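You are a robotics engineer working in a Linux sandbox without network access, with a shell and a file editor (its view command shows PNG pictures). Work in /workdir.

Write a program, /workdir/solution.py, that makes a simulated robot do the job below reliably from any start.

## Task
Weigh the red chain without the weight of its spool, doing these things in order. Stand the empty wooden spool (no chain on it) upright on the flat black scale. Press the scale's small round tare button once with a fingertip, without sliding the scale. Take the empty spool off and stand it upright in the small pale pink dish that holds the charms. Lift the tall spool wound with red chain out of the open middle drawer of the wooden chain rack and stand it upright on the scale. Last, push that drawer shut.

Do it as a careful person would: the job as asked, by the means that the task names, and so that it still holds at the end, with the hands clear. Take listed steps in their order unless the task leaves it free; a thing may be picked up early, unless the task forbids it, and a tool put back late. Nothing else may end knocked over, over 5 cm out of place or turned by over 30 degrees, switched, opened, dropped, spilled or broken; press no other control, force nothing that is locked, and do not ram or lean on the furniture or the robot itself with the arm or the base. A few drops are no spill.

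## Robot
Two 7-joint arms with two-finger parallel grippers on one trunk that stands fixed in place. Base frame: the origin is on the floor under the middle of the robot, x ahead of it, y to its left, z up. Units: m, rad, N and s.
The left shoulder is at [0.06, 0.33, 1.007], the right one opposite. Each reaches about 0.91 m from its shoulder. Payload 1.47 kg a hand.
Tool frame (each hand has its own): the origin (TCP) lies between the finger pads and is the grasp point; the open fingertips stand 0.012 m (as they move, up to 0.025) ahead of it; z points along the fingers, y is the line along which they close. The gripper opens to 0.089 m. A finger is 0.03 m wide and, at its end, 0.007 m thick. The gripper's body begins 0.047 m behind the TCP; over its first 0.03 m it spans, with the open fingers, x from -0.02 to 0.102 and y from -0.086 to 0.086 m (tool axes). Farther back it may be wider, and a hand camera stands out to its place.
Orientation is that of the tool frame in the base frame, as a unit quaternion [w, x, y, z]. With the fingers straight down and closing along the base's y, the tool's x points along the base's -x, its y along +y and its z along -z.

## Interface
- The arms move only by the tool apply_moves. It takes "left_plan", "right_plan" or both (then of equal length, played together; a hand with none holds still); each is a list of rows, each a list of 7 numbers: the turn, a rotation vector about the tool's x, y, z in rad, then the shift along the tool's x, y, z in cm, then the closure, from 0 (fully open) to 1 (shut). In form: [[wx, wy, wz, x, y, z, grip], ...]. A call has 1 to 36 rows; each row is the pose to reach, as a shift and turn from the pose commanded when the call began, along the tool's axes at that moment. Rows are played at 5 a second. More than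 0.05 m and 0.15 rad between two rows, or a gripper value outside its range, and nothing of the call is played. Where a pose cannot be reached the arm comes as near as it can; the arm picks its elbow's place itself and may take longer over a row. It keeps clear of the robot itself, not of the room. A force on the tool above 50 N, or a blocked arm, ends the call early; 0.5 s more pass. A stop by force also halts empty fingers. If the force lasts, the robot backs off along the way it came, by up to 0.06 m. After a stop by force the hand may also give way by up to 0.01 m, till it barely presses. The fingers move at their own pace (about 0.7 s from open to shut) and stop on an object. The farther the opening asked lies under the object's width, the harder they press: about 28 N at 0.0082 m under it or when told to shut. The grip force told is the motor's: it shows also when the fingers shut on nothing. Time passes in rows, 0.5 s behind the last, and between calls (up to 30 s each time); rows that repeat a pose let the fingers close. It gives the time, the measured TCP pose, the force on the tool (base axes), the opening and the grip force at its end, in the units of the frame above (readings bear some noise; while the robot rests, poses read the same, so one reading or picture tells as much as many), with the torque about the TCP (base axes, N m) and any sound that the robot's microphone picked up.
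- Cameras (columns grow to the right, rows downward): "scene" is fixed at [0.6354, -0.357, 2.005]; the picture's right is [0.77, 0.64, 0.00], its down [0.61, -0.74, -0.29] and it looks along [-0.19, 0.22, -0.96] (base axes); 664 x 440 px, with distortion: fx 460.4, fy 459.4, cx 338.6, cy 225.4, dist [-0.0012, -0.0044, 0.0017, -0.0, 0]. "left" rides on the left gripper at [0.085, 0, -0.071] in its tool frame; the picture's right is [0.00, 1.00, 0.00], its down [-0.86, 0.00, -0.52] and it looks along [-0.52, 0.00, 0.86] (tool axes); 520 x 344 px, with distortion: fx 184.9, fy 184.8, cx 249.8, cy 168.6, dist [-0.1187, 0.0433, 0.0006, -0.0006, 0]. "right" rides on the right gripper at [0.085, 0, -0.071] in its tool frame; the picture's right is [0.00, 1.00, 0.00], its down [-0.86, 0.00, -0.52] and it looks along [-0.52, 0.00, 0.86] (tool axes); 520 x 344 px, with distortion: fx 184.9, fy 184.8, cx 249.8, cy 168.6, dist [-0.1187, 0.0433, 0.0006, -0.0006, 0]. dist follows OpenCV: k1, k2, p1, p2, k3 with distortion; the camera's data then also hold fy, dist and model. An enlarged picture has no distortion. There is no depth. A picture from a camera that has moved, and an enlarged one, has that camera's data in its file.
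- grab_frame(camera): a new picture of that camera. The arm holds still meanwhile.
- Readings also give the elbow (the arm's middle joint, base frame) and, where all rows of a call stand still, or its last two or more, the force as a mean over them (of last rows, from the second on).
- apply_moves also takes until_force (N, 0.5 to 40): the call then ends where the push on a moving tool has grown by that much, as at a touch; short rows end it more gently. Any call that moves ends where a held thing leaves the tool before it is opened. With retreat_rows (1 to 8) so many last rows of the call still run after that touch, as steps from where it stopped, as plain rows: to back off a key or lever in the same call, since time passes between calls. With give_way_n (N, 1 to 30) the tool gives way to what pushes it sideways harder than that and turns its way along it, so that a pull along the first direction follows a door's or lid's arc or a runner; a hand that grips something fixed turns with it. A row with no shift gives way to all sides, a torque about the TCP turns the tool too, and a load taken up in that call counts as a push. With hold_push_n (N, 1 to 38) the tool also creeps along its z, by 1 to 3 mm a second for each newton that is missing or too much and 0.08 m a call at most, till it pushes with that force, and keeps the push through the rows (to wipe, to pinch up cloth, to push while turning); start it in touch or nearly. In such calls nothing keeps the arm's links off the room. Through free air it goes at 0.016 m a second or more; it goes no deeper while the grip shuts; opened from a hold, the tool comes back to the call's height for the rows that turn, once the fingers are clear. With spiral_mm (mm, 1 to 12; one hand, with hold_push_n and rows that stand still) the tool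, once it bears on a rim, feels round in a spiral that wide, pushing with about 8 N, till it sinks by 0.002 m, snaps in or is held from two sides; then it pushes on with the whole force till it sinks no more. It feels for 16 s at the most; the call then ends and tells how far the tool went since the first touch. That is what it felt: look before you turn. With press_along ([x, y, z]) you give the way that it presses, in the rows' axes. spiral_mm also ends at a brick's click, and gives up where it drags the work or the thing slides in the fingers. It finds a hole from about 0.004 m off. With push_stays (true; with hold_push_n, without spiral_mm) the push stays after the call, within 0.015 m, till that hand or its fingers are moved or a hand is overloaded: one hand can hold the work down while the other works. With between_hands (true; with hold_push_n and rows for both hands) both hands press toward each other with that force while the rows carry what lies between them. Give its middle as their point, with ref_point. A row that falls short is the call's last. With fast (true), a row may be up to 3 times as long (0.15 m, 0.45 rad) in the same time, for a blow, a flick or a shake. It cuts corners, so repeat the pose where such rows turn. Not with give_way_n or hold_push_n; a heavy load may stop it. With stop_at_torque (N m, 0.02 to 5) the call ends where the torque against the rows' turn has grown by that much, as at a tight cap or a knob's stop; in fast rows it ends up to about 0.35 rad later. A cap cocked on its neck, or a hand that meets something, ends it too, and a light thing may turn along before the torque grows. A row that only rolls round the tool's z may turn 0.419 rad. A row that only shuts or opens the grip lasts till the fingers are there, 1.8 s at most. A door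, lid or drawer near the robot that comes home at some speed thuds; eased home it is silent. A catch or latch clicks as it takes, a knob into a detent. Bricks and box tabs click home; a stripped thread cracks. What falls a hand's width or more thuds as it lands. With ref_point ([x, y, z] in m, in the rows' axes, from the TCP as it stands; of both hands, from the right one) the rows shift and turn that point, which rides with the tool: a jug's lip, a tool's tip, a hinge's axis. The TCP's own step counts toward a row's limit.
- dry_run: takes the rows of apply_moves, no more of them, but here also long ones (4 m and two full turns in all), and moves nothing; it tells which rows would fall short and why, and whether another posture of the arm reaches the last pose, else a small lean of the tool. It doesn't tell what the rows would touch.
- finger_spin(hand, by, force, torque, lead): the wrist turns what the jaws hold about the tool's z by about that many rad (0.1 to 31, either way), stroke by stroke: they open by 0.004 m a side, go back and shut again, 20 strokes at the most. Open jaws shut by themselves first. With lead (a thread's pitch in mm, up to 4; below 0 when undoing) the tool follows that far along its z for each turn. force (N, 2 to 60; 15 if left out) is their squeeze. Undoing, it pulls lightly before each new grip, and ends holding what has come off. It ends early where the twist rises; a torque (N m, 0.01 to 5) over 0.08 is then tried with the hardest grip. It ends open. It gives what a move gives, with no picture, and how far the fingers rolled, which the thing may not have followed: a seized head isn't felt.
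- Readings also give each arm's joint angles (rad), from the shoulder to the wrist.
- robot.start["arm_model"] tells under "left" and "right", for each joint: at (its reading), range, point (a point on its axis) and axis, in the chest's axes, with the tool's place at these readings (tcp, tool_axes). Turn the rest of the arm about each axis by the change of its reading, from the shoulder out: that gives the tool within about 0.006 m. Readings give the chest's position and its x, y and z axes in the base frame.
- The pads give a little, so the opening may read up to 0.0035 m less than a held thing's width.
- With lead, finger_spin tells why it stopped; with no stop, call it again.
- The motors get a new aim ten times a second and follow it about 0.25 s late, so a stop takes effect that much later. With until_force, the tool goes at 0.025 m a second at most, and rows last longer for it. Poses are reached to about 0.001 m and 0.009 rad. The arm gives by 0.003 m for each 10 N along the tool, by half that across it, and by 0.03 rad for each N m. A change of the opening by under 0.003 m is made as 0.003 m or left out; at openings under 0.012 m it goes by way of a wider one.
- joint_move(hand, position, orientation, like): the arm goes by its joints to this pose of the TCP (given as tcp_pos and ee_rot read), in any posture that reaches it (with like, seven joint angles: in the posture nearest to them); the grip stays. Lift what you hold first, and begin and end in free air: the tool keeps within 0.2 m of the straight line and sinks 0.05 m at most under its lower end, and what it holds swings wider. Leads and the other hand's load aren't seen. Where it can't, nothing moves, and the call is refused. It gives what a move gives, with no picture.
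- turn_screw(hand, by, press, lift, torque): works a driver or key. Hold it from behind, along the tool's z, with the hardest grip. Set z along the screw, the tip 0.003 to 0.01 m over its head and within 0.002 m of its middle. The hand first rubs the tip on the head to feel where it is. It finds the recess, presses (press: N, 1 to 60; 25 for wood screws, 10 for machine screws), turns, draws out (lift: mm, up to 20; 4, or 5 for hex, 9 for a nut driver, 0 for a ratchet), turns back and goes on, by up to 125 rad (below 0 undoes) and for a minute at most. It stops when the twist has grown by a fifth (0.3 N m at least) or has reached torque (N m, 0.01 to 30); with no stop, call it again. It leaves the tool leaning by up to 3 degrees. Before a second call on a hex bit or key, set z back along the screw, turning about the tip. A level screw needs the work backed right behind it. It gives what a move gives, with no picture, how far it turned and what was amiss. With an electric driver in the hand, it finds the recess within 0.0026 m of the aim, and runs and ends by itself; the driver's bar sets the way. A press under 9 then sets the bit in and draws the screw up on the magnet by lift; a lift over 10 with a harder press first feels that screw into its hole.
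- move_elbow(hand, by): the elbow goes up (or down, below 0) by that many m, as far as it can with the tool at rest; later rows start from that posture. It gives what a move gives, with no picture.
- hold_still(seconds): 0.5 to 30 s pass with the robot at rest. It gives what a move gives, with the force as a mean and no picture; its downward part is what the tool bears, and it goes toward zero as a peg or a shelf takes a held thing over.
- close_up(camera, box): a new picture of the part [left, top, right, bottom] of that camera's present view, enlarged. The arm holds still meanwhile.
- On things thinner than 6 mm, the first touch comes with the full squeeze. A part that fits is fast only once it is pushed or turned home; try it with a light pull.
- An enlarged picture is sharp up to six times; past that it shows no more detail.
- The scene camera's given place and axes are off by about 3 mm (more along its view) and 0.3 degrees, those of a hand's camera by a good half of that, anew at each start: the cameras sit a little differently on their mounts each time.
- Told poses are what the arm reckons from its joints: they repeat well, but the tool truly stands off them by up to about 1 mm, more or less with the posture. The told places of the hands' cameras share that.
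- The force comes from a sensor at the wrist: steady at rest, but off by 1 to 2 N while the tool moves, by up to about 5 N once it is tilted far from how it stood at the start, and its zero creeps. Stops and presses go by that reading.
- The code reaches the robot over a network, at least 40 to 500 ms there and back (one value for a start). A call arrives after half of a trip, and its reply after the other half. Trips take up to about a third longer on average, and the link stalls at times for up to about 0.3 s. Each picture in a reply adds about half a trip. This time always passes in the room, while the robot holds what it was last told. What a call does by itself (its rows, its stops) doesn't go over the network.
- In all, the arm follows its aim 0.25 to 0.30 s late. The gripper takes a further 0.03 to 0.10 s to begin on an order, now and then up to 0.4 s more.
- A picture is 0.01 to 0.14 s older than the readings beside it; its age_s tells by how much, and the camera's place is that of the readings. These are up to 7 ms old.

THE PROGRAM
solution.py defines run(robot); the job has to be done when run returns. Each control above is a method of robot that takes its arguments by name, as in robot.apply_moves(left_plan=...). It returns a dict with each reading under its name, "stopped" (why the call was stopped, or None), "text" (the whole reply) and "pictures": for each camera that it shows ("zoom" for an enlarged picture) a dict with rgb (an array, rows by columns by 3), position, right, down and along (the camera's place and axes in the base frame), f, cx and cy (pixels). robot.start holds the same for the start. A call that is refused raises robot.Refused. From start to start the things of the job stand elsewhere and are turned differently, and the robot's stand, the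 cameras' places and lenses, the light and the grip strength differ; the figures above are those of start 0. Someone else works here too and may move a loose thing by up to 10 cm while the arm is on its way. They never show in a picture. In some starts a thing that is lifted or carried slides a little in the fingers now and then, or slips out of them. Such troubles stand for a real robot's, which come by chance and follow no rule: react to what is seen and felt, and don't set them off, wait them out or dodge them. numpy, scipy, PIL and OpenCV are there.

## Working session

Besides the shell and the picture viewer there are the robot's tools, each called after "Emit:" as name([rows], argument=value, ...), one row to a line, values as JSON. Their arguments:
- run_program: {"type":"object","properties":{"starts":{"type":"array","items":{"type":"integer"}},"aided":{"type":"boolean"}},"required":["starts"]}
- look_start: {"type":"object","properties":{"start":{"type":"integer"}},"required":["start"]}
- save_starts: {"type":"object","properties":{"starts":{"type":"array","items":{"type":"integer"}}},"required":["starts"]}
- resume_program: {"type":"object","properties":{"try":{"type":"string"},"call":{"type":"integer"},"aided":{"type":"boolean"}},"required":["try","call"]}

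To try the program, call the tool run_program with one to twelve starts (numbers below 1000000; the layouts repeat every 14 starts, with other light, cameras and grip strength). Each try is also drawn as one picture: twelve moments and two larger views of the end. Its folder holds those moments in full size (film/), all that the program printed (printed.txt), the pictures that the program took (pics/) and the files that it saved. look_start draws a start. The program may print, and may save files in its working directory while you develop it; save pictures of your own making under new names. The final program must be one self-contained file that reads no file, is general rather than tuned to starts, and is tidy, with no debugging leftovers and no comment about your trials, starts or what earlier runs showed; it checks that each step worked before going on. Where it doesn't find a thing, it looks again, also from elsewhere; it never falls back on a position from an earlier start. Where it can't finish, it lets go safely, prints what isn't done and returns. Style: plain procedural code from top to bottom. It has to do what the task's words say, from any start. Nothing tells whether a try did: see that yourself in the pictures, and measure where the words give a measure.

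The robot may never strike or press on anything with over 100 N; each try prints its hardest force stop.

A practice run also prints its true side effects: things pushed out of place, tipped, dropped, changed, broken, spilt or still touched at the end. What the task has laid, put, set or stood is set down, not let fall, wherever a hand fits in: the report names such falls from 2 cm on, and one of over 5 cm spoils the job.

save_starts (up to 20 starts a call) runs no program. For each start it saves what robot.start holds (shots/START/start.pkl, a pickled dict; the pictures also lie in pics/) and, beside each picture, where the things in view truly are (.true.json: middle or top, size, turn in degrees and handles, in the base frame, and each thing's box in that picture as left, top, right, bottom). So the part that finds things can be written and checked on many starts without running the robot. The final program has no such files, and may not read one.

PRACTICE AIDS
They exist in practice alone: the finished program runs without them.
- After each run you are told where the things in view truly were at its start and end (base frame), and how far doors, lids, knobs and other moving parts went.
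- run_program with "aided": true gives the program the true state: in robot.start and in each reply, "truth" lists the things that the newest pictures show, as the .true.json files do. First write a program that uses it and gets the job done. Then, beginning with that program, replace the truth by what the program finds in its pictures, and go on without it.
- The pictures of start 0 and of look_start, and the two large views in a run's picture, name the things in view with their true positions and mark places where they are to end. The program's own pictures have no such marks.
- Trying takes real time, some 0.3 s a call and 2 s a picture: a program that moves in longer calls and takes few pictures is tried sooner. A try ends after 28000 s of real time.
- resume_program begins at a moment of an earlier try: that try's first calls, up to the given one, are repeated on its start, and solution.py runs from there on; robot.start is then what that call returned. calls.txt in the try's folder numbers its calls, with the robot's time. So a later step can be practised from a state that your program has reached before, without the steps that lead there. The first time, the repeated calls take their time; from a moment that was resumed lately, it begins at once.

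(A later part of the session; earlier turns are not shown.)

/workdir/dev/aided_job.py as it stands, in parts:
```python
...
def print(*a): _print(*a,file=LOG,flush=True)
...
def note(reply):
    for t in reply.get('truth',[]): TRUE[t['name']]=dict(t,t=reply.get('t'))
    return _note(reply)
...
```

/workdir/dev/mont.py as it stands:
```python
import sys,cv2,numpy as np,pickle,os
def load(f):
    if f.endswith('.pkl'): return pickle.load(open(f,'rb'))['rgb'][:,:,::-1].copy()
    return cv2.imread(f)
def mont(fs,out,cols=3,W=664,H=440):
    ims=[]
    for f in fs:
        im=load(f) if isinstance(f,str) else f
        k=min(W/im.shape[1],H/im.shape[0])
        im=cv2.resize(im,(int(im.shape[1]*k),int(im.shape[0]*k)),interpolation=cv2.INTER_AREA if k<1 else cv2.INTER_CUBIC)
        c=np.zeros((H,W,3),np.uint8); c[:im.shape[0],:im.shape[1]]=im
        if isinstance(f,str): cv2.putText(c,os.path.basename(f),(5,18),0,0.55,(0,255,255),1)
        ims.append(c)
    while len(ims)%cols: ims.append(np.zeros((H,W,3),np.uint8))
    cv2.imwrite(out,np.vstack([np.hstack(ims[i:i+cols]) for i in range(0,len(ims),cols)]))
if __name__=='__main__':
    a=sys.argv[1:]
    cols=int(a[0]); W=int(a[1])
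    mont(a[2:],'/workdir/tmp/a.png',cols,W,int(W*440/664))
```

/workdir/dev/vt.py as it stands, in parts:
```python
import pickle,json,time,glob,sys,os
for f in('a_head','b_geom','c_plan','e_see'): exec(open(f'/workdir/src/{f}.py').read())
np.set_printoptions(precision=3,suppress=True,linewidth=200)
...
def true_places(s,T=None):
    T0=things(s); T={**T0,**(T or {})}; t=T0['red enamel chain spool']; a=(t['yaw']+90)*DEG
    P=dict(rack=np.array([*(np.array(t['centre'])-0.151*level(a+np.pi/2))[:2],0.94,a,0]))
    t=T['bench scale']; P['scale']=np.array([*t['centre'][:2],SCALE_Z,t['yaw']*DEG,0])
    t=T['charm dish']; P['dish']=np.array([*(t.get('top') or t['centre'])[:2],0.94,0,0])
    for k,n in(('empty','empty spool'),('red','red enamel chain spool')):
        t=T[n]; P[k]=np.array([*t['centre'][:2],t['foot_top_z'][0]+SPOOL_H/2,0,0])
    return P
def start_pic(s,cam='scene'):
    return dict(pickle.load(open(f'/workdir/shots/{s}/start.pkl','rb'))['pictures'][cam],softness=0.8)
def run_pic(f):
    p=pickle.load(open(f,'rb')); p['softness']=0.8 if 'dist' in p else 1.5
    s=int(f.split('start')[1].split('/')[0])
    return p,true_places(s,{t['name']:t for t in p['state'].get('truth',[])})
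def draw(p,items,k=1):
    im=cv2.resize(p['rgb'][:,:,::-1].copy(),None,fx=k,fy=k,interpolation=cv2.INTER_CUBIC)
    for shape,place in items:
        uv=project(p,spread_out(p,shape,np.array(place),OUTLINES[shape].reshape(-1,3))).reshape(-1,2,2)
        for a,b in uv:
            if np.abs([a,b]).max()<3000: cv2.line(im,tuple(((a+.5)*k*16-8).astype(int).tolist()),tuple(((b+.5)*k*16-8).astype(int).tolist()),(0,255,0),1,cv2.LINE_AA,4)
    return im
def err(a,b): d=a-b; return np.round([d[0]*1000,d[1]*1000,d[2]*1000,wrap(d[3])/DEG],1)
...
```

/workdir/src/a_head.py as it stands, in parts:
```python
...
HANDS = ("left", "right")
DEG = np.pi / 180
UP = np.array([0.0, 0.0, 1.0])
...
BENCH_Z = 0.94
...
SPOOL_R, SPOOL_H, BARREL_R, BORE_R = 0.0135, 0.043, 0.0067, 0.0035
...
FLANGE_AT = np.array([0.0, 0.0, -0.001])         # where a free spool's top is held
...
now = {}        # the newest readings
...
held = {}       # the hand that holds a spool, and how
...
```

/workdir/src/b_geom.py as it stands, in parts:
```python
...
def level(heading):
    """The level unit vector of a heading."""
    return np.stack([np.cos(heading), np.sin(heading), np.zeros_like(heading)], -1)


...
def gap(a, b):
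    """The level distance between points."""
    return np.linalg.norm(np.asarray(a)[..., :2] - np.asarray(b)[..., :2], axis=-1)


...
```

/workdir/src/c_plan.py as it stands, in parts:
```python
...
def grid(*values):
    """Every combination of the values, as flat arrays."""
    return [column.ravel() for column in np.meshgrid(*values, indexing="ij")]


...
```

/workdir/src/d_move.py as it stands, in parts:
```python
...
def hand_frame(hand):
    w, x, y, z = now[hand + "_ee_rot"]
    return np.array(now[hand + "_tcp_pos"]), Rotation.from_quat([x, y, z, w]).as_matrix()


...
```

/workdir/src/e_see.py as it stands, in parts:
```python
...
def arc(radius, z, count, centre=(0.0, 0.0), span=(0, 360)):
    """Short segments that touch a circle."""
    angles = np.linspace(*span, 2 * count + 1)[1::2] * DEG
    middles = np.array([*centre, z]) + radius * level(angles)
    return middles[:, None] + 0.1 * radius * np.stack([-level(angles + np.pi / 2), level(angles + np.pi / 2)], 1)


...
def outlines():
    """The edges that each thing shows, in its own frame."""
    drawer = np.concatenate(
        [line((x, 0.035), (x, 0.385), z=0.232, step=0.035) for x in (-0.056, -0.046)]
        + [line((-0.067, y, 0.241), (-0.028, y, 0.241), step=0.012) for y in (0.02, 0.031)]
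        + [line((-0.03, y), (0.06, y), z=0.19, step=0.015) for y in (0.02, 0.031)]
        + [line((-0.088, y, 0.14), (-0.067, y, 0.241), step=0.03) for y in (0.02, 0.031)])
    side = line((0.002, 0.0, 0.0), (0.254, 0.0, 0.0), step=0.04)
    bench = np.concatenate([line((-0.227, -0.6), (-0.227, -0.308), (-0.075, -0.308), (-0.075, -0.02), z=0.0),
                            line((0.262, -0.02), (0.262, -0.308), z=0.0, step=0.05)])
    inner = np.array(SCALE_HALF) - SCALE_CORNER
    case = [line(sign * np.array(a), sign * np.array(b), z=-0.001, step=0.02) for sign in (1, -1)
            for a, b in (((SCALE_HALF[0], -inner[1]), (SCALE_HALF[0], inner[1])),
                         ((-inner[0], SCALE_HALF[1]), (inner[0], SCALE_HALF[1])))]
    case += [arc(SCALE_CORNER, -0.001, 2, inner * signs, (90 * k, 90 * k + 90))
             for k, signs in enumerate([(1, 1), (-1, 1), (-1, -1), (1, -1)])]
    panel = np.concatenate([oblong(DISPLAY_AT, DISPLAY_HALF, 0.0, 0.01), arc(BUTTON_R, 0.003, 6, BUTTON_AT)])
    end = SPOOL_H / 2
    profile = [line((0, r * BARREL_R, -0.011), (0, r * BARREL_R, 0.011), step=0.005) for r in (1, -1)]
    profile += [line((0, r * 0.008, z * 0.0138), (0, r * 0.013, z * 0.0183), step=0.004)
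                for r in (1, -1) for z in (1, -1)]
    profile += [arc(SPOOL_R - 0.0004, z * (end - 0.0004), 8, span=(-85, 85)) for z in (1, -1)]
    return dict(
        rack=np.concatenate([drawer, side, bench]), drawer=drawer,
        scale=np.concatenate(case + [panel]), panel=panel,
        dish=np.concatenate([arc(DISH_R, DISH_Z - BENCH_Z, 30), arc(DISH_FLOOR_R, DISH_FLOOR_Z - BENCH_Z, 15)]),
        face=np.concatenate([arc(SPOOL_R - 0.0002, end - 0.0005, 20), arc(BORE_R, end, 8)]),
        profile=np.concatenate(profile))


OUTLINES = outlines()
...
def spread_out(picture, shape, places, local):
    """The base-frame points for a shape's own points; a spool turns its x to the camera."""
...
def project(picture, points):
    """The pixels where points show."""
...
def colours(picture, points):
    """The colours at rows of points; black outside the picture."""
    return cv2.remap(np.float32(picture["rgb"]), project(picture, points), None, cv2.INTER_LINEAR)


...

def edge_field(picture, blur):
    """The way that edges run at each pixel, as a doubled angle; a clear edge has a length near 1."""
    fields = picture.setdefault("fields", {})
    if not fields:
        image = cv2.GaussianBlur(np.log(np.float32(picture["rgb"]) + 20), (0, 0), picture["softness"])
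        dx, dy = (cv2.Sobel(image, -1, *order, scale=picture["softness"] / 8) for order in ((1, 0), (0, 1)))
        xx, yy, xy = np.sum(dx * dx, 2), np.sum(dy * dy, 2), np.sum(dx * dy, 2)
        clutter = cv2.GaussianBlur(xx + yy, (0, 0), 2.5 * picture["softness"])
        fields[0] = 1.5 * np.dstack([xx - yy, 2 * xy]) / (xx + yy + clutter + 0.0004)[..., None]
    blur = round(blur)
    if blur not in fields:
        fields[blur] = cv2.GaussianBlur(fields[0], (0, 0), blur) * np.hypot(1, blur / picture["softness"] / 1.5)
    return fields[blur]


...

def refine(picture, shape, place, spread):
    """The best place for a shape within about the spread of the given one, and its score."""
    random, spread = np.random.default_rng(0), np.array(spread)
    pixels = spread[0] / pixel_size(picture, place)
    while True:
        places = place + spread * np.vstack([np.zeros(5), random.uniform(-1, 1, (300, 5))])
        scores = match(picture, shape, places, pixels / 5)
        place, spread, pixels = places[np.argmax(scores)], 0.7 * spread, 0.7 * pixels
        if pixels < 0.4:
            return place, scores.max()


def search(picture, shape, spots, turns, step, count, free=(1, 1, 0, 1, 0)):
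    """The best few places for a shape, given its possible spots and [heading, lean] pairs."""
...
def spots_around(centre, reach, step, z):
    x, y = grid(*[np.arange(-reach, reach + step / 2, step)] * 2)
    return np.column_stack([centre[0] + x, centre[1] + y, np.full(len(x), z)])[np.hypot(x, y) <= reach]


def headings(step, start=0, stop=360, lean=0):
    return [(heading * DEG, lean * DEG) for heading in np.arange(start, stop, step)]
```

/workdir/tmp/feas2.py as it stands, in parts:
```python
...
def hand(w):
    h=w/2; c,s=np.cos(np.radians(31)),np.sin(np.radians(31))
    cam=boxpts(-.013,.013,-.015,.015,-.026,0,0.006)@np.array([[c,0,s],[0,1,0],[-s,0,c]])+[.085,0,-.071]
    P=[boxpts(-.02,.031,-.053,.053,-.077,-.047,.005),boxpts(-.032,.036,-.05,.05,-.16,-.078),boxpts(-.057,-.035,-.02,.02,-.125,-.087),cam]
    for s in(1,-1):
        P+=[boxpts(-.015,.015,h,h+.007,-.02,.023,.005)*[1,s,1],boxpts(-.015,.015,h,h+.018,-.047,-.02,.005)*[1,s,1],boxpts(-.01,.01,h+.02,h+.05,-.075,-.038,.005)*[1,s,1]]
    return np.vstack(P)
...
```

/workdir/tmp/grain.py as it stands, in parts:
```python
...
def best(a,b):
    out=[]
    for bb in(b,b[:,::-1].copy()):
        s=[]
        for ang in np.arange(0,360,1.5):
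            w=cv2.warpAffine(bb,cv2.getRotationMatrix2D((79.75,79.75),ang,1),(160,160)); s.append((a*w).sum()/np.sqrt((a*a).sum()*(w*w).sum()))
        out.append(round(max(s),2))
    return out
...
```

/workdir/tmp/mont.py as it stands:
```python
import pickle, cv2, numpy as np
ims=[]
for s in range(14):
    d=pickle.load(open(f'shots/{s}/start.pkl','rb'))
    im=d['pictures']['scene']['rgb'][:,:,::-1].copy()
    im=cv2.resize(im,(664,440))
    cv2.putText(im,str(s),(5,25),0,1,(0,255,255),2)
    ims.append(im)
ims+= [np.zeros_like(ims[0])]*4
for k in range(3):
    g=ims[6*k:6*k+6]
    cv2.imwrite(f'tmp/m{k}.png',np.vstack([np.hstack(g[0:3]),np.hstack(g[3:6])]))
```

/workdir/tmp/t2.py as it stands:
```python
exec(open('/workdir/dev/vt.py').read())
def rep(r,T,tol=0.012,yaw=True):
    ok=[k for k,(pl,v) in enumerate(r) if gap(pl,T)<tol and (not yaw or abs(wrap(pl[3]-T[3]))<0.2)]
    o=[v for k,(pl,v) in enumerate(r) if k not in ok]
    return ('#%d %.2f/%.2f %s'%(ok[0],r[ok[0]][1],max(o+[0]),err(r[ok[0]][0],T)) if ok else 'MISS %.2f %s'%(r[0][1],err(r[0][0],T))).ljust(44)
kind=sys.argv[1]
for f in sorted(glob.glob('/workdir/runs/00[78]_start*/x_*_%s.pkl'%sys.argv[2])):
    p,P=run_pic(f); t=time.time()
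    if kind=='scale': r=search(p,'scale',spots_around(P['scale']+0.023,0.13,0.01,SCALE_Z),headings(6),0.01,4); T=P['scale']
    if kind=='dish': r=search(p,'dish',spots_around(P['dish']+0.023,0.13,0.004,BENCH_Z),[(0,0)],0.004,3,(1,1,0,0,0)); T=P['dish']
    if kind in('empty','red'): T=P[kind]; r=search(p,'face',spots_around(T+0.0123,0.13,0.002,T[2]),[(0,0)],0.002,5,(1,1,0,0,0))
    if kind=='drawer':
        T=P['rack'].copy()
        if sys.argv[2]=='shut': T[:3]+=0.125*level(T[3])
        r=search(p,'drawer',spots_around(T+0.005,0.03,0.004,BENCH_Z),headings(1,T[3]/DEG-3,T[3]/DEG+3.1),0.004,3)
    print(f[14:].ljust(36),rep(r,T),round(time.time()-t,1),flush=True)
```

```bash
cd /workdir && cat > tmp/t3.py <<'EOF'
exec(open('/workdir/dev/vt.py').read())
exec(open('/workdir/src/d_move.py').read())
def handof(p):
    return min(HANDS,key=lambda h:np.linalg.norm(np.array(p['state'][h+'_tcp_pos'])-p['position']))
def hull(p,hand):
    tcp,tool=hand_frame(hand); h=now[hand+'_width']/2
    im=p['rgb'][:,:,::-1].copy()
    for side in(1,-1):
        for part in ([(h,0.025),(h+0.008,0.025),(h,-0.02),(h+0.014,-0.02)],[(h+0.002,-0.012),(h+0.02,-0.022),(0.055,-0.06),(0.015,-0.06)]):
            pts=np.array([(x,side*y,z) for y,z in part for x in(-0.015,0.015)])
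            cv2.polylines(im,[cv2.convexHull(project(p,tcp+pts@tool.T).astype(np.int32))],True,(0,255,0))
    pts=np.array([(0.03,y,-0.065) for y in np.linspace(-0.04,0.04,9)])
    cv2.polylines(im,[project(p,tcp+pts@tool.T).astype(np.int32)],False,(0,255,255))
    return im
ims=[]
for f in ['008_start26/x_22_over_dish','008_start19/x_12_button','008_start19/x_01_empty','008_start21/x_28_red','008_start21/x_31_red2_z','007_start1/x_22_over_dish']:
    p,P=run_pic('/workdir/runs/'+f+'.pkl'); now.update(p['state']); ims.append(hull(p,handof(p)))
mont(ims,'/workdir/tmp/a.png',3,600,400)
for f in sorted(glob.glob('/workdir/runs/00[78]_start*/x_*_red2_z.pkl')+glob.glob('/workdir/runs/00[78]_start*/x_02_empty_z.pkl')):
    p,P=run_pic(f); now.update(p['state']); hand=handof(p); tcp,tool=hand_frame(hand); T=P['red' if 'red' in f else 'empty']
    pl,v=refine(p,'face',T,(0.006,0.006,0,0,0)); pl2,v2=refine(p,'face',pl,(0.002,0.002,0.008,0,0))
    y,z=np.meshgrid(np.arange(-0.035,0.035,0.0001),np.arange(0.008,0.018,0.001))
    g=colours(p,tcp+np.stack([0*y-0.015,y,z],-1)@tool.T).sum(-1).mean(0)
    d=np.diff(cv2.GaussianBlur(np.log(g[None]+30),(0,0),3)[0]); ys=(y[0,1:]+y[0,:-1])/2; h=now[hand+'_width']/2
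    a=ys[np.argmax(d*(abs(ys+h)<0.006))]; b=ys[np.argmin(d*(abs(ys-h)<0.006))]
    print(f[14:].ljust(34),hand[0],'%.2f'%v,np.round(1000*(pl-T)[:3]@tool,1),'dz %.1f %.2f'%(1000*(pl2-T)[2],v2),'mid %.1f w %.1f %.1f'%(500*(a+b),1000*(b-a),2000*h))
EOF
python3 tmp/t3.py
```

```text
007_start0/x_02_empty_z.pkl        r 0.87 [-0.8  0.2 -0.3] dz 3.1 0.91 mid -35.0 w 0.0 48.8
007_start0/x_31_red2_z.pkl         l 0.72 [2.3 0.2 1. ] dz 2.7 0.78 mid -0.7 w 41.7 39.5
007_start1/x_02_empty_z.pkl        r 0.86 [-0.9 -0.5 -0.3] dz -1.9 0.87 mid -35.0 w 0.0 47.6
007_start1/x_31_red2_z.pkl         l 0.82 [ 1.5 -2.3  0.7] dz 1.0 0.83 mid -0.2 w 33.6 38.8
007_start2/x_02_empty_z.pkl        r 0.89 [-0.5  0.5 -0.2] dz 3.1 0.94 mid -35.0 w 0.0 48.3
007_start2/x_31_red2_z.pkl         l 0.72 [ 0.1 -1.7  0.1] dz 3.8 0.84 mid -2.5 w 39.9 39.1
007_start8/x_02_empty_z.pkl        l 0.93 [1.1 0.7 0.6] dz 1.0 0.93 mid -35.0 w 0.0 48.0
007_start8/x_31_red2_z.pkl         l 0.76 [1.3 0.7 0.6] dz 2.4 0.79 mid -0.2 w 41.2 39.7
008_start17/x_02_empty_z.pkl       r 0.89 [-0.6  0.1 -0.2] dz 2.3 0.90 mid -35.0 w 0.0 48.4
008_start18/x_02_empty_z.pkl       l 0.91 [0.3 0.7 0.2] dz 3.5 0.93 mid -35.0 w 0.0 48.0
008_start19/x_02_empty_z.pkl       r 0.91 [-0.6 -0.6 -0.3] dz 5.7 0.97 mid -35.0 w 0.0 48.0
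008_start19/x_31_red2_z.pkl        l 0.73 [ 0.4 -0.4  0.2] dz 3.3 0.79 mid -2.2 w 41.4 38.9
008_start20/x_02_empty_z.pkl       l 0.88 [-0.7  1.8 -0.4] dz 6.4 0.97 mid -35.0 w 0.0 48.8
008_start20/x_31_red2_z.pkl        l 0.77 [-0.6  1.1 -0.3] dz 3.5 0.85 mid 0.8 w 39.5 39.2
008_start21/x_02_empty_z.pkl       l 0.91 [ 2.  -0.3  1.6] dz 3.2 0.94 mid -0.2 w 49.3 48.7
008_start21/x_31_red2_z.pkl        l 0.78 [2.9 2.4 1.3] dz -0.1 0.78 mid -1.7 w 47.9 39.3
008_start23/x_02_empty_z.pkl       l 0.90 [ 0.6 -0.8  0.8] dz -0.9 0.90 mid -1.6 w 48.1 48.4
008_start24/x_02_empty_z.pkl       l 0.88 [ 0.6 -1.6  0.3] dz 6.8 0.92 mid -35.0 w 0.0 47.7
008_start25/x_02_empty_z.pkl       r 0.89 [0.3 1.  0.1] dz 1.5 0.89 mid -35.0 w 0.0 48.0
008_start26/x_02_empty_z.pkl       r 0.93 [ 1.4 -2.7  0.8] dz 2.8 0.98 mid -35.0 w 0.0 47.6
008_start27/x_02_empty_z.pkl       r 0.88 [-0.8  1.3 -0.3] dz 2.7 0.90 mid -35.0 w 0.0 47.6
008_start27/x_31_red2_z.pkl        l 0.74 [ 0.2 -0.8  0.1] dz 3.0 0.79 mid -1.4 w 39.7 38.6
```

View /workdir/tmp/a.png

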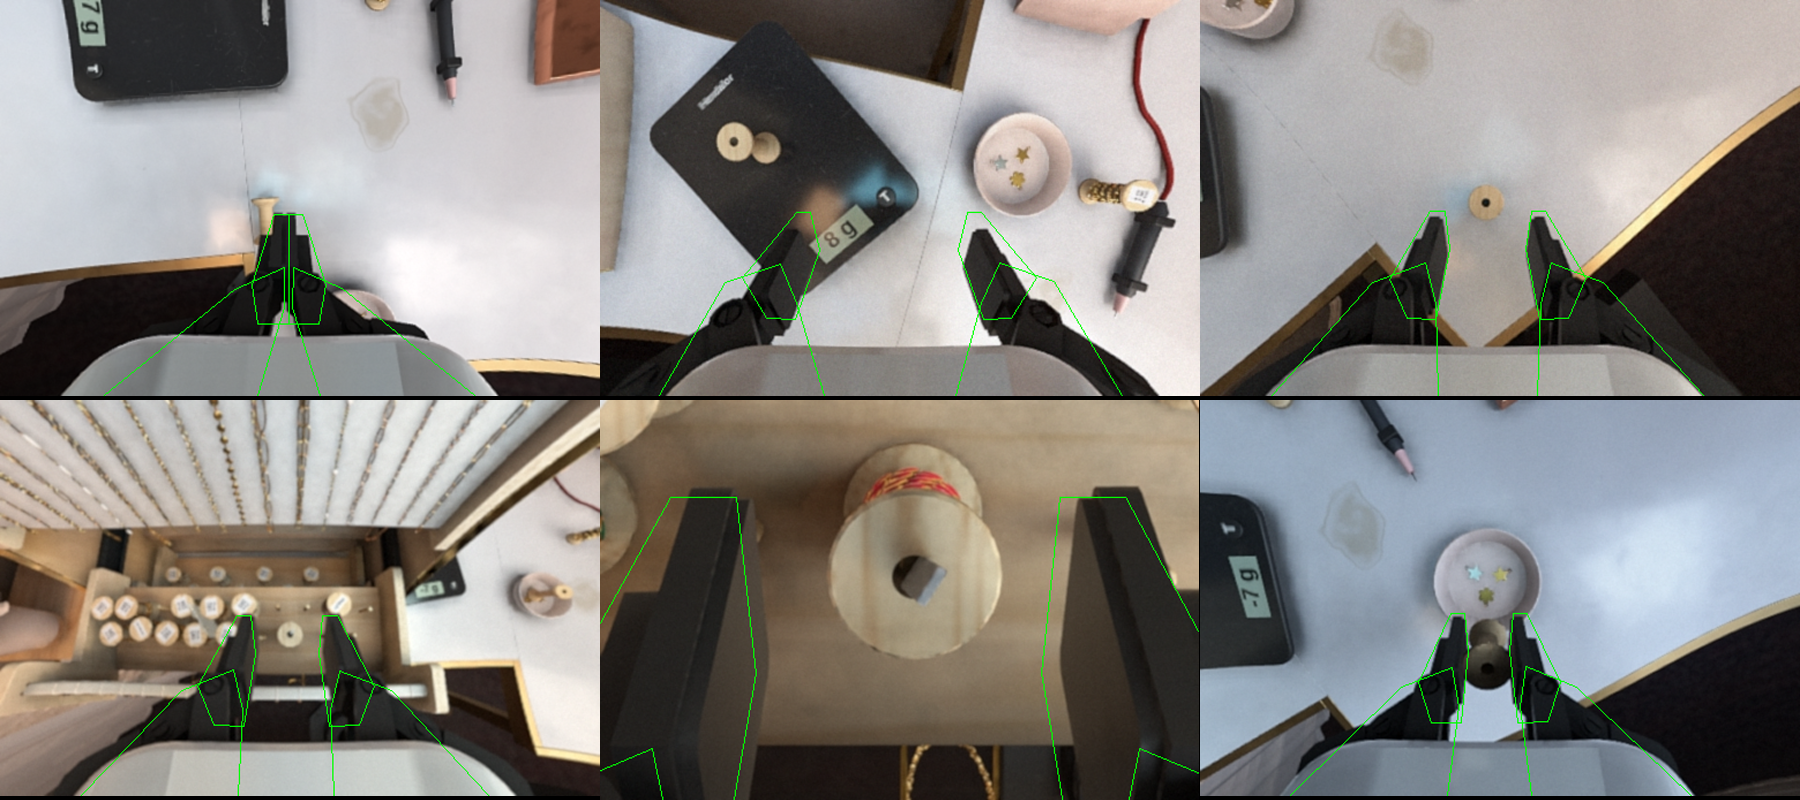

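```bash
cd /workdir && python3 - <<'EOF'
s=open('src/e_see.py').read()
s=s.replace('''arc(SPOOL_R - 0.0002, end - 0.0005, 20)''','''arc(SPOOL_R, end - 0.0005, 20)''')
old=s[s.index('def edge_field'):s.index('def refine')]
new='''def uncovered(picture):
    """1 at the pixels that the camera's own gripper doesn't hide."""
    mask, hand = np.ones(picture["rgb"].shape[:2], np.float32), picture["camera"]
    if hand in HANDS:
        tcp, tool = hand_frame(hand)
        half = now[hand + "_width"] / 2
        tip = 0.026 - 6 * half ** 2
        finger = [(half - 0.001, tip), (half + 0.009, tip), (half - 0.001, -0.02), (half + 0.014, -0.025)]
        links = [(half, -0.02), (half + 0.02, -0.022), (0.062, -0.06), (0.0, -0.06)]
        parts = [[(x, side * y, z) for x in (-0.015, 0.015) for y, z in part]
                 for part in (finger, links) for side in (1, -1)]
        parts.append([(x, y, -0.05) for x in (0.005, 0.03) for y in (-0.045, 0.045)])
        if held.get("hand") == hand:
            parts.append([held["middle"] + held["axis"] * end + 0.011 * np.array(corner)
                          for end in (-SPOOL_H / 2, SPOOL_H / 2) for corner in zip(*grid(*[(-1, 1)] * 3))])
        for part in parts:
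            cv2.fillConvexPoly(mask, cv2.convexHull(np.int32(project(picture, tcp + np.array(part) @ tool.T))), 0)
    return mask


def prepared(picture, camera, softness):
    """The picture with the way that its edges run, as doubled angles; a clear edge has a length near 1."""
    picture = dict(picture, camera=camera, softness=softness, rgb=np.float32(picture["rgb"]))
    image = cv2.GaussianBlur(np.log(picture["rgb"] + 20), (0, 0), softness)
    dx, dy = (cv2.Sobel(image, -1, *order, scale=softness / 8) for order in ((1, 0), (0, 1)))
    xx, yy, xy = np.sum(dx * dx, 2), np.sum(dy * dy, 2), np.sum(dx * dy, 2)
    gain = 1.5 / (xx + yy + cv2.GaussianBlur(xx + yy, (0, 0), 2.5 * softness) + 0.0004)
    mask = uncovered(picture)
    picture["edges"] = {0: np.dstack([(xx - yy) * gain * mask, 2 * xy * gain * mask, mask])}
    return picture


def match(picture, shape, places, blur=0):
    """How well the picture's edges follow what shows of a shape at each of the places: about 1 at best."""
    fields, blur, scores = picture["edges"], round(blur), []
    if blur not in fields:
        gain = np.hypot(1, blur / picture["softness"] / 1.5)
        fields[blur] = cv2.GaussianBlur(fields[0], (0, 0), blur) * np.float32([gain, gain, 1])
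    local = OUTLINES[shape].transpose(1, 0, 2).reshape(-1, 3)
    for part in np.array_split(places, len(places) // 500 + 1):
        first, second = np.split(project(picture, spread_out(picture, shape, part, local)), 2, axis=1)
        edges = cv2.remap(fields[blur], (first + second) / 2, None, cv2.INTER_LINEAR)
        dx, dy = np.moveaxis(second - first, -1, 0)
        along = (edges[..., 0] * (dy * dy - dx * dx) - edges[..., 1] * 2 * dx * dy) / (dx * dx + dy * dy + 1e-9)
        scores.append(np.minimum(along, 1).mean(1) / (0.3 + 0.7 * edges[..., 2].mean(1)))
    return np.concatenate(scores)


'''
s=s.replace(old,new).replace('cv2.remap(np.float32(picture["rgb"]), project','cv2.remap(picture["rgb"], project')
open('src/e_see.py','w').write(s)
s=open('dev/vt.py').read()
s=s.replace("'c_plan','e_see'","'c_plan','d_move','e_see'")
old=s[s.index('def start_pic'):s.index('def draw')]
new='''def start_pic(s,cam='scene'):
    st=pickle.load(open(f'/workdir/shots/{s}/start.pkl','rb')); note(st)
    return prepared(st['pictures'][cam],cam,0.8)
def run_pic(f):
    p=pickle.load(open(f,'rb')); now.update(p['state'])
    cam='scene' if p['position'][2]>1.7 else min(HANDS,key=lambda h:np.linalg.norm(np.array(now[h+'_tcp_pos'])-p['position']))
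    held.clear()
    if 'held' in p['state']: held.update(p['state']['held'])
    elif cam!='scene' and 0.02<now[cam+'_width']<0.03:
        ax=UP@hand_frame(cam)[1]; held.update(hand=cam,axis=ax,middle=FLANGE_AT-ax*SPOOL_H/2)
    s=int(f.split('start')[1].split('/')[0])
    return prepared(p,cam,0.8 if 'dist' in p else 1.5),true_places(s,{t['name']:t for t in p['state'].get('truth',[])})
'''
s=s.replace(old,new).replace("im=cv2.resize(p['rgb'][:,:,::-1].copy()","im=cv2.resize((p['rgb'][:,:,::-1]*(0.6+0.4*p['edges'][0][...,2:])).astype(np.uint8)")
open('dev/vt.py','w').write(s)
EOF
cat > tmp/t4.py <<'EOF'
exec(open('/workdir/dev/vt.py').read())
def ringc(p,pl,shape,r,z,span=(0,360)): return colours(p,spread_out(p,shape,pl,arc(r,z,24,span=span).mean(1))[None])[0]
def ratio(c): m=np.median(c,0); return '%3d r%.2f b%.2f'%(m[1],m[0]/m[1],m[2]/m[1])
print('dish: score, wall, outside')
for s in list(range(0,74,5))+sorted(glob.glob('/workdir/runs/00[78]*/x_22_over_dish.pkl')):
    p,P=(start_pic(s),true_places(s)) if isinstance(s,int) else run_pic(s)
    r=search(p,'dish',spots_around(P['dish'],0.13,0.004,BENCH_Z),[(0,0)],0.004,3,(1,1,0,0,0)); pl=r[0][0]
    print(str(s)[-32:-19] or s,'%.2f/%.2f'%(r[0][1],max([v for q,v in r if gap(q,pl)>0.02]+[0])),err(pl,P['dish'])[:2],ratio(ringc(p,pl,'dish',0.043,0.014)),'|',ratio(ringc(p,pl,'dish',0.062,0.0)))
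EOF
python3 tmp/t4.py; python3 tmp/t2.py scale over_scale | cut -c1-80
```

```text
dish: score, wall, outside
0 0.70/0.00 [-0.1 -0. ] 186 r1.09 b0.97 | 208 r0.98 b1.04
5 0.68/0.00 [-0.4 -3. ] 136 r1.12 b0.94 | 155 r1.00 b1.02
10 0.64/0.00 [-5.5  5.3] 141 r1.14 b0.96 | 158 r1.04 b1.02
15 0.65/0.00 [1.3 0.7] 180 r1.08 b0.98 | 199 r0.98 b1.03
20 0.59/0.00 [-2.5  2.8] 151 r1.07 b0.95 | 156 r0.97 b1.01
25 0.56/0.00 [-4.8  6.5] 146 r1.14 b0.96 | 157 r1.03 b1.03
30 0.72/0.00 [-0.9 -4.1] 161 r1.07 b0.96 | 185 r0.97 b1.01
35 0.66/0.00 [6. 7.] 192 r1.02 b1.00 | 225 r0.95 b1.05
40 0.78/0.00 [-4.1 -5.5] 174 r1.06 b0.99 | 210 r0.95 b1.02
45 0.48/0.00 [-5.5  2.3] 169 r1.05 b1.03 | 186 r0.94 b1.09
50 0.66/0.00 [-5.9  3.9] 170 r1.08 b0.94 | 184 r1.00 b1.00
55 0.68/0.00 [1.3 2.3] 191 r1.13 b0.94 | 223 r0.99 b1.01
60 0.57/0.00 [-5.8  4.3] 145 r1.09 b0.91 | 169 r0.95 b0.96
65 0.72/0.00 [-5.7 -0.5] 162 r1.02 b1.00 | 203 r0.94 b1.05
70 0.66/0.00 [3.9 0.5] 174 r1.15 b0.96 | 188 r1.02 b1.02
ns/007_start0 0.68/0.00 [-0.7  1.5] 143 r1.13 b0.95 | 152 r1.00 b1.04
ns/007_start1 0.50/0.00 [-0.5  4.7] 131 r1.02 b1.00 | 159 r0.92 b1.09
ns/007_start2 0.62/0.00 [-1.5 -0. ] 148 r1.09 b0.94 | 173 r0.94 b1.01
ns/007_start8 0.59/0.00 [-0.2  1.1] 131 r1.14 b0.98 | 153 r0.99 b1.04
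s/008_start19 0.62/0.00 [-1.2  1.9] 169 r1.14 b0.93 | 183 r0.99 b1.04
s/008_start20 0.51/0.00 [-1.7  0.2] 127 r1.02 b0.98 | 149 r0.92 b1.07
s/008_start21 0.60/0.00 [ 2.9 -2. ] 160 r1.14 b0.93 | 183 r1.00 b1.01
s/008_start23 0.50/0.00 [-0.9  2.5]  95 r1.12 b0.86 | 170 r0.97 b1.06
s/008_start24 0.68/0.00 [1.5 2. ] 125 r1.12 b0.91 | 158 r0.98 b0.91
s/008_start26 0.32/0.29 [-33.2 -34.2] 124 r0.98 b1.01 | 145 r0.97 b1.00
s/008_start27 0.62/0.00 [-1.8 -0.3] 144 r1.13 b0.97 | 182 r1.03 b1.01
007_start0/x_07_over_scale.pkl       #0 0.87/0.76 [-0.2  0.7  0.  -0.4]         
007_start0/x_36_over_scale.pkl       #0 0.80/0.66 [ 2.9 -0.4  0.   0. ]         
007_start1/x_07_over_scale.pkl       #0 0.61/0.40 [-0.4  5.3  0.   1.1]         
007_start1/x_47_over_scale.pkl       #0 0.61/0.40 [-0.8  5.5  0.   1.1]         
007_start2/x_07_over_scale.pkl       #0 0.69/0.40 [-1.5  0.6  0.   0.1]         
007_start2/x_36_over_scale.pkl       #0 0.89/0.56 [ 1.2  1.6  0.  -0.4]         
007_start8/x_07_over_scale.pkl       #0 0.76/0.48 [-1.   1.5  0.   0. ]         
007_start8/x_36_over_scale.pkl       #0 0.64/0.44 [-1.3  1.6  0.   0.8]         
008_start17/x_07_over_scale.pkl      #0 0.51/0.46 [ 2.   1.7  0.  -0.7]         
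008_start18/x_07_over_scale.pkl      #0 0.88/0.54 [0.1 1.5 0.  0.6]             
008_start19/x_07_over_scale.pkl      #0 0.62/0.40 [-0.9  1.7  0.  -0.7]         
008_start19/x_36_over_scale.pkl      #0 0.88/0.50 [ 1.1  0.9  0.  -0.5]         
008_start20/x_07_over_scale.pkl      #0 0.74/0.49 [-0.3 -0.   0.  -0. ]         
008_start20/x_36_over_scale.pkl      #0 0.62/0.29 [ 1.  -1.   0.   0.2]         
008_start21/x_07_over_scale.pkl      #0 0.62/0.44 [ 3.9 -2.3  0.   0.7]         
008_start21/x_36_over_scale.pkl      #0 0.50/0.37 [ 2.3 -2.2  0.  -0. ]         
008_start23/x_07_over_scale.pkl      #0 0.58/0.45 [-2.6  1.6  0.   1.3]         
008_start24/x_07_over_scale.pkl      #0 0.82/0.52 [-1.   0.8  0.  -0.2]         
008_start25/x_07_over_scale.pkl      #0 0.51/0.42 [ 1.5 -9.8  0.   0.4]         
008_start26/x_07_over_scale.pkl      #0 0.62/0.37 [ 0.4  1.5  0.  -0.9]         
008_start27/x_07_over_scale.pkl      #0 0.82/0.44 [-1.2 -0.4  0.  -0.2]         
008_start27/x_47_over_scale.pkl      #0 0.84/0.44 [-1.3 -0.6  0.  -0.1]         
```

```bash
cd /workdir && ls runs/009_start17 runs/010_start25 runs/004_start1 | tr '\n' ' '; cat dev/look_fallen.py; python3 dev/mont.py 4 400 runs/010_start25/x_*.pkl
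```

```text
runs/004_start1: calls.txt film film.png pics printed.txt solution.py x_dish.pkl x_rack.pkl x_red.pkl x_scale.pkl x_spool.pkl x_start.pkl  runs/009_start17: calls.txt film film.png log.txt pics printed.txt solution.py x_01_here.pkl x_02_fallen.pkl x_03_fallen_z.pkl x_04_fallen.pkl x_05_fallen_z.pkl x_06_fallen.pkl x_07_fallen_z.pkl x_08_scene.pkl x_09_scene_z.pkl  runs/010_start25: calls.txt film film.png log.txt pics printed.txt solution.py x_01_here.pkl x_02_fallen.pkl x_03_fallen_z.pkl x_04_fallen.pkl x_05_fallen_z.pkl x_06_fallen.pkl x_07_fallen_z.pkl x_08_scene.pkl x_09_scene_z.pkl 
def run(robot):
    note(robot.start); st=robot.start
    print([k for k in st.keys()])
    load_arms(st); closure.update(left=0.,right=0.)
    look2=lambda *a,**k: None
    p=note(robot.grab_frame(camera='scene')); sync()
    t=TRUE[NAME['red']]; a=(t['yaw']+90)*DEG
    found['rack']=np.array([*(np.array(t['centre'])-0.151*level(a+np.pi/2))[:2],a]); found['pushed']=0.
    set_width(robot,'right',FULL_WIDTH); look(robot,'right','here')
    c=np.array(TRUE['empty spool']['centre']); print(TRUE['empty spool'])
    b=bearing('right',c)
    for swing,tilt,back,up in((0,30,0.03,0.07),(-50,50,0.07,0.04),(50,50,0.07,0.04)):
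        pose=shifted(pose_for(c,np.zeros(3),b+swing*DEG,tilt*DEG),back,up)
        try: travel(robot,'right',pose); look(robot,'right','fallen',c,0.028)
        except Stuck as e: print(e)
    park(robot,'right'); look(robot,'scene','scene',c,0.05)
```

View /workdir/tmp/a.png

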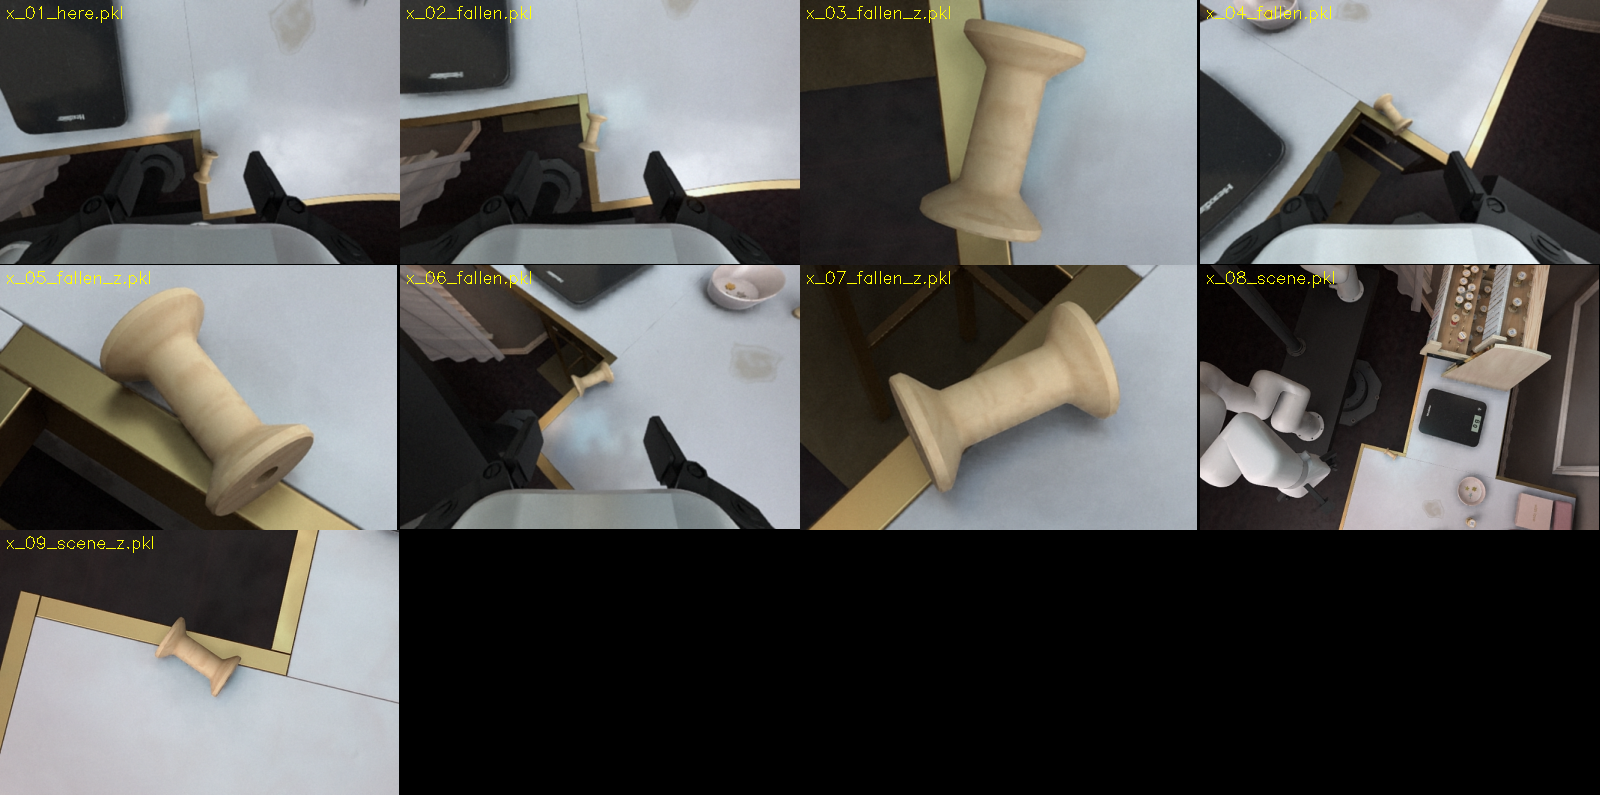

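```bash
cd /workdir && cat > tmp/t5.py <<'EOF'
exec(open('/workdir/dev/vt.py').read())
ims=[]
for f in sorted(glob.glob('/workdir/runs/010_start25/x_*.pkl'))+['/workdir/runs/008_start26/x_22_over_dish.pkl']:
    p,P=run_pic(f); t=[t for t in p['state']['truth'] if t['name']=='empty spool']
    if not t: continue
    t=t[0]; T=np.array([*t['centre'],(t['yaw']+90)*DEG,90*DEG]); z='_z' in f; t0=time.time()
    step=0.002 if z else 0.004; reach=0.02 if z else 0.25
    sp=spots_around(T+0.007,reach,step,BENCH_Z+SPOOL_R)
    c=colours(p,sp[None])[0] if len(sp)<32000 else None
    sp=sp[(c[:,2]<0.88*c[:,0])&(c[:,0]>40)]
    r=search(p,'profile',sp,headings(15,0,180,90),step,5)
    print(f[-20:],len(sp),[('%.2f'%v,int(1000*gap(pl,T))) for pl,v in r],err(r[0][0],T),round(time.time()-t0,1))
    if z: ims.append(draw(p,[('profile',r[0][0])]))
for n in('04_held','06_lifted','32_held','35_lifted'):
  for f in sorted(glob.glob('/workdir/runs/00[78]*/x_%s.pkl'%n))[::3]:
    p,P=run_pic(f)
    if not held: continue
    tcp,tool=hand_frame(p['camera']); T=P['red' if n>'3' else 'empty']
    r=[refine(p,sh,T,(0.005,0.005,0.005,0.1,0.1)) for sh in('face',)]
mont(ims,'/workdir/tmp/a.png',4,480,320)
def ratio(c): m=np.median(c,0); return '%3d r%.2f b%.2f'%(m[1],m[0]/m[1],m[2]/m[1])
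def stats(p,pl):
    top=pl[:3]+UP*SPOOL_H/2; a=level(np.arange(24)*15*DEG)
    ring=colours(p,top+np.array([0.006,0.008,0.0105])[:,None,None]*a).reshape(-1,3); bore=colours(p,top+np.array([0.0012,0.0026])[:,None,None]*a).reshape(-1,3)
    return '%s b/r80 %.2f bore %.2f'%(ratio(ring),np.percentile(ring[:,2]/ring[:,0],80),np.percentile(bore.sum(1),25)/np.median(ring.sum(1)))
for pat,k in(('02_empty_z','empty'),('26_placed_z','empty'),('29_red_z','red'),('27_front','red')):
  for f in sorted(glob.glob('/workdir/runs/00[78]*/x_%s.pkl'%pat))[::2]:
    p,P=run_pic(f); pl,v=refine(p,'face',P[k],(0.006,0.006,0.004,0,0)); print(f[18:],'%.2f'%v,stats(p,pl))
    if pat=='27_front':
        for q,v in search(p,'face',spots_around(P[k],0.13,0.002,P[k][2]),[(0,0)],0.002,5,(1,1,0,0,0)):
            if gap(q,pl)>0.01: print('      other %.2f'%v,stats(p,q))
EOF
python3 tmp/t5.py
```

```text
tart25/x_01_here.pkl 497 [('0.65', 3), ('0.50', 38), ('0.35', 61), ('0.33', 63), ('0.30', 255)] [ 3.1 -0.5 -0.5 -0.1] 0.1
rt25/x_02_fallen.pkl 855 [('0.79', 1), ('0.38', 218), ('0.38', 209), ('0.37', 233), ('0.35', 26)] [ 1.3  0.2 -0.5  0.9] 0.1
25/x_03_fallen_z.pkl 219 [('0.96', 0), ('0.96', 0), ('0.96', 0), ('0.32', 8), ('0.31', 24)] [ 0.9 -0.4 -0.5  0.6] 0.1
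rt25/x_04_fallen.pkl 608 [('0.55', 1), ('0.38', 9), ('0.38', 9), ('0.33', 41), ('0.30', 48)] [-0.4 -1.9 -0.5  0.7] 0.1
25/x_05_fallen_z.pkl 228 [('0.75', 1), ('0.36', 5), ('0.36', 10), ('0.33', 6), ('0.28', 23)] [-0.9 -0.9 -0.5 -0.9] 0.1
rt25/x_06_fallen.pkl 1230 [('0.73', 1), ('0.35', 224), ('0.34', 245), ('0.31', 90), ('0.29', 211)] [ 1.   1.4 -0.5  0.3] 0.1
25/x_07_fallen_z.pkl 183 [('0.84', 1), ('0.84', 1), ('0.31', 15), ('0.31', 25), ('0.29', 9)] [ 1.1  0.5 -0.5  0.3] 0.1
art25/x_08_scene.pkl 1294 [('0.33', 157), ('0.32', 92), ('0.32', 187), ('0.32', 227), ('0.31', 238)] [-134.3  -82.5   -0.5 -162.2] 0.1
t25/x_09_scene_z.pkl 205 [('0.82', 5), ('0.82', 5), ('0.35', 12), ('0.33', 21), ('0.32', 11)] [-3.6  4.3 -0.5  0.6] 0.1
6/x_22_over_dish.pkl 378 [('0.51', 4), ('0.36', 260), ('0.36', 255), ('0.35', 247), ('0.34', 248)] [ 2.7  3.3 -0.5 -1.4] 0.1
start0/x_02_empty_z.pkl 0.92 162 r1.15 b0.79 b/r80 0.71 bore 0.08
start2/x_02_empty_z.pkl 0.95 157 r1.08 b0.81 b/r80 0.76 bore 0.09
start17/x_02_empty_z.pkl 0.90 154 r1.21 b0.73 b/r80 0.62 bore 0.10
start19/x_02_empty_z.pkl 0.97 162 r1.17 b0.77 b/r80 0.68 bore 0.15
start21/x_02_empty_z.pkl 0.93 168 r1.17 b0.77 b/r80 0.67 bore 0.13
start24/x_02_empty_z.pkl 0.90 165 r1.13 b0.79 b/r80 0.71 bore 0.13
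start26/x_02_empty_z.pkl 0.97 148 r1.15 b0.78 b/r80 0.69 bore 0.13
start0/x_26_placed_z.pkl 0.77 162 r1.11 b0.81 b/r80 0.75 bore 0.09
start2/x_26_placed_z.pkl 0.83 183 r1.07 b0.81 b/r80 0.77 bore 0.08
start19/x_26_placed_z.pkl 0.87 165 r1.17 b0.80 b/r80 0.70 bore 0.14
start21/x_26_placed_z.pkl 0.86 196 r1.16 b0.77 b/r80 0.68 bore 0.21
start24/x_26_placed_z.pkl 0.87 215 r1.10 b0.79 b/r80 0.74 bore 0.16
start0/x_29_red_z.pkl 0.96 169 r1.03 b0.90 b/r80 0.89 bore 0.10
start2/x_29_red_z.pkl 0.96 185 r1.00 b0.93 b/r80 0.95 bore 0.10
start19/x_29_red_z.pkl 0.95 168 r1.08 b0.87 b/r80 0.83 bore 0.15
start21/x_29_red_z.pkl 0.91 185 r1.05 b0.85 b/r80 0.83 bore 0.18
start0/x_27_front.pkl 0.85 200 r1.06 b0.87 b/r80 0.84 bore 0.61
      other 0.77 208 r1.02 b0.97 b/r80 1.02 bore 0.79
      other 0.76 210 r1.02 b0.98 b/r80 1.04 bore 0.83
      other 0.74 216 r1.01 b0.98 b/r80 1.04 bore 0.86
      other 0.70 208 r1.02 b0.97 b/r80 1.02 bore 0.80
start2/x_27_front.pkl 0.89 194 r1.05 b0.87 b/r80 0.85 bore 0.43
      other 0.78 201 r1.00 b0.96 b/r80 1.04 bore 0.80
      other 0.75 208 r1.01 b0.97 b/r80 1.03 bore 0.83
      other 0.73 196 r1.02 b0.96 b/r80 1.01 bore 0.86
      other 0.69 190 r1.03 b0.96 b/r80 1.03 bore 0.79
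start19/x_27_front.pkl 0.89 189 r1.09 b0.86 b/r80 0.80 bore 0.44
      other 0.74 204 r1.04 b0.95 b/r80 1.00 bore 0.78
      other 0.73 203 r1.05 b0.96 b/r80 0.99 bore 0.82
      other 0.73 212 r1.05 b0.96 b/r80 1.00 bore 0.83
      other 0.71 204 r1.05 b0.97 b/r80 0.99 bore 0.88
start21/x_27_front.pkl 0.82 200 r1.06 b0.84 b/r80 0.80 bore 0.68
      other 0.78 210 r1.05 b0.94 b/r80 0.95 bore 0.86
      other 0.78 211 r1.03 b0.94 b/r80 0.99 bore 0.86
      other 0.77 219 r1.04 b0.94 b/r80 0.97 bore 0.89
      other 0.71 204 r1.05 b0.95 b/r80 0.97 bore 0.88
```

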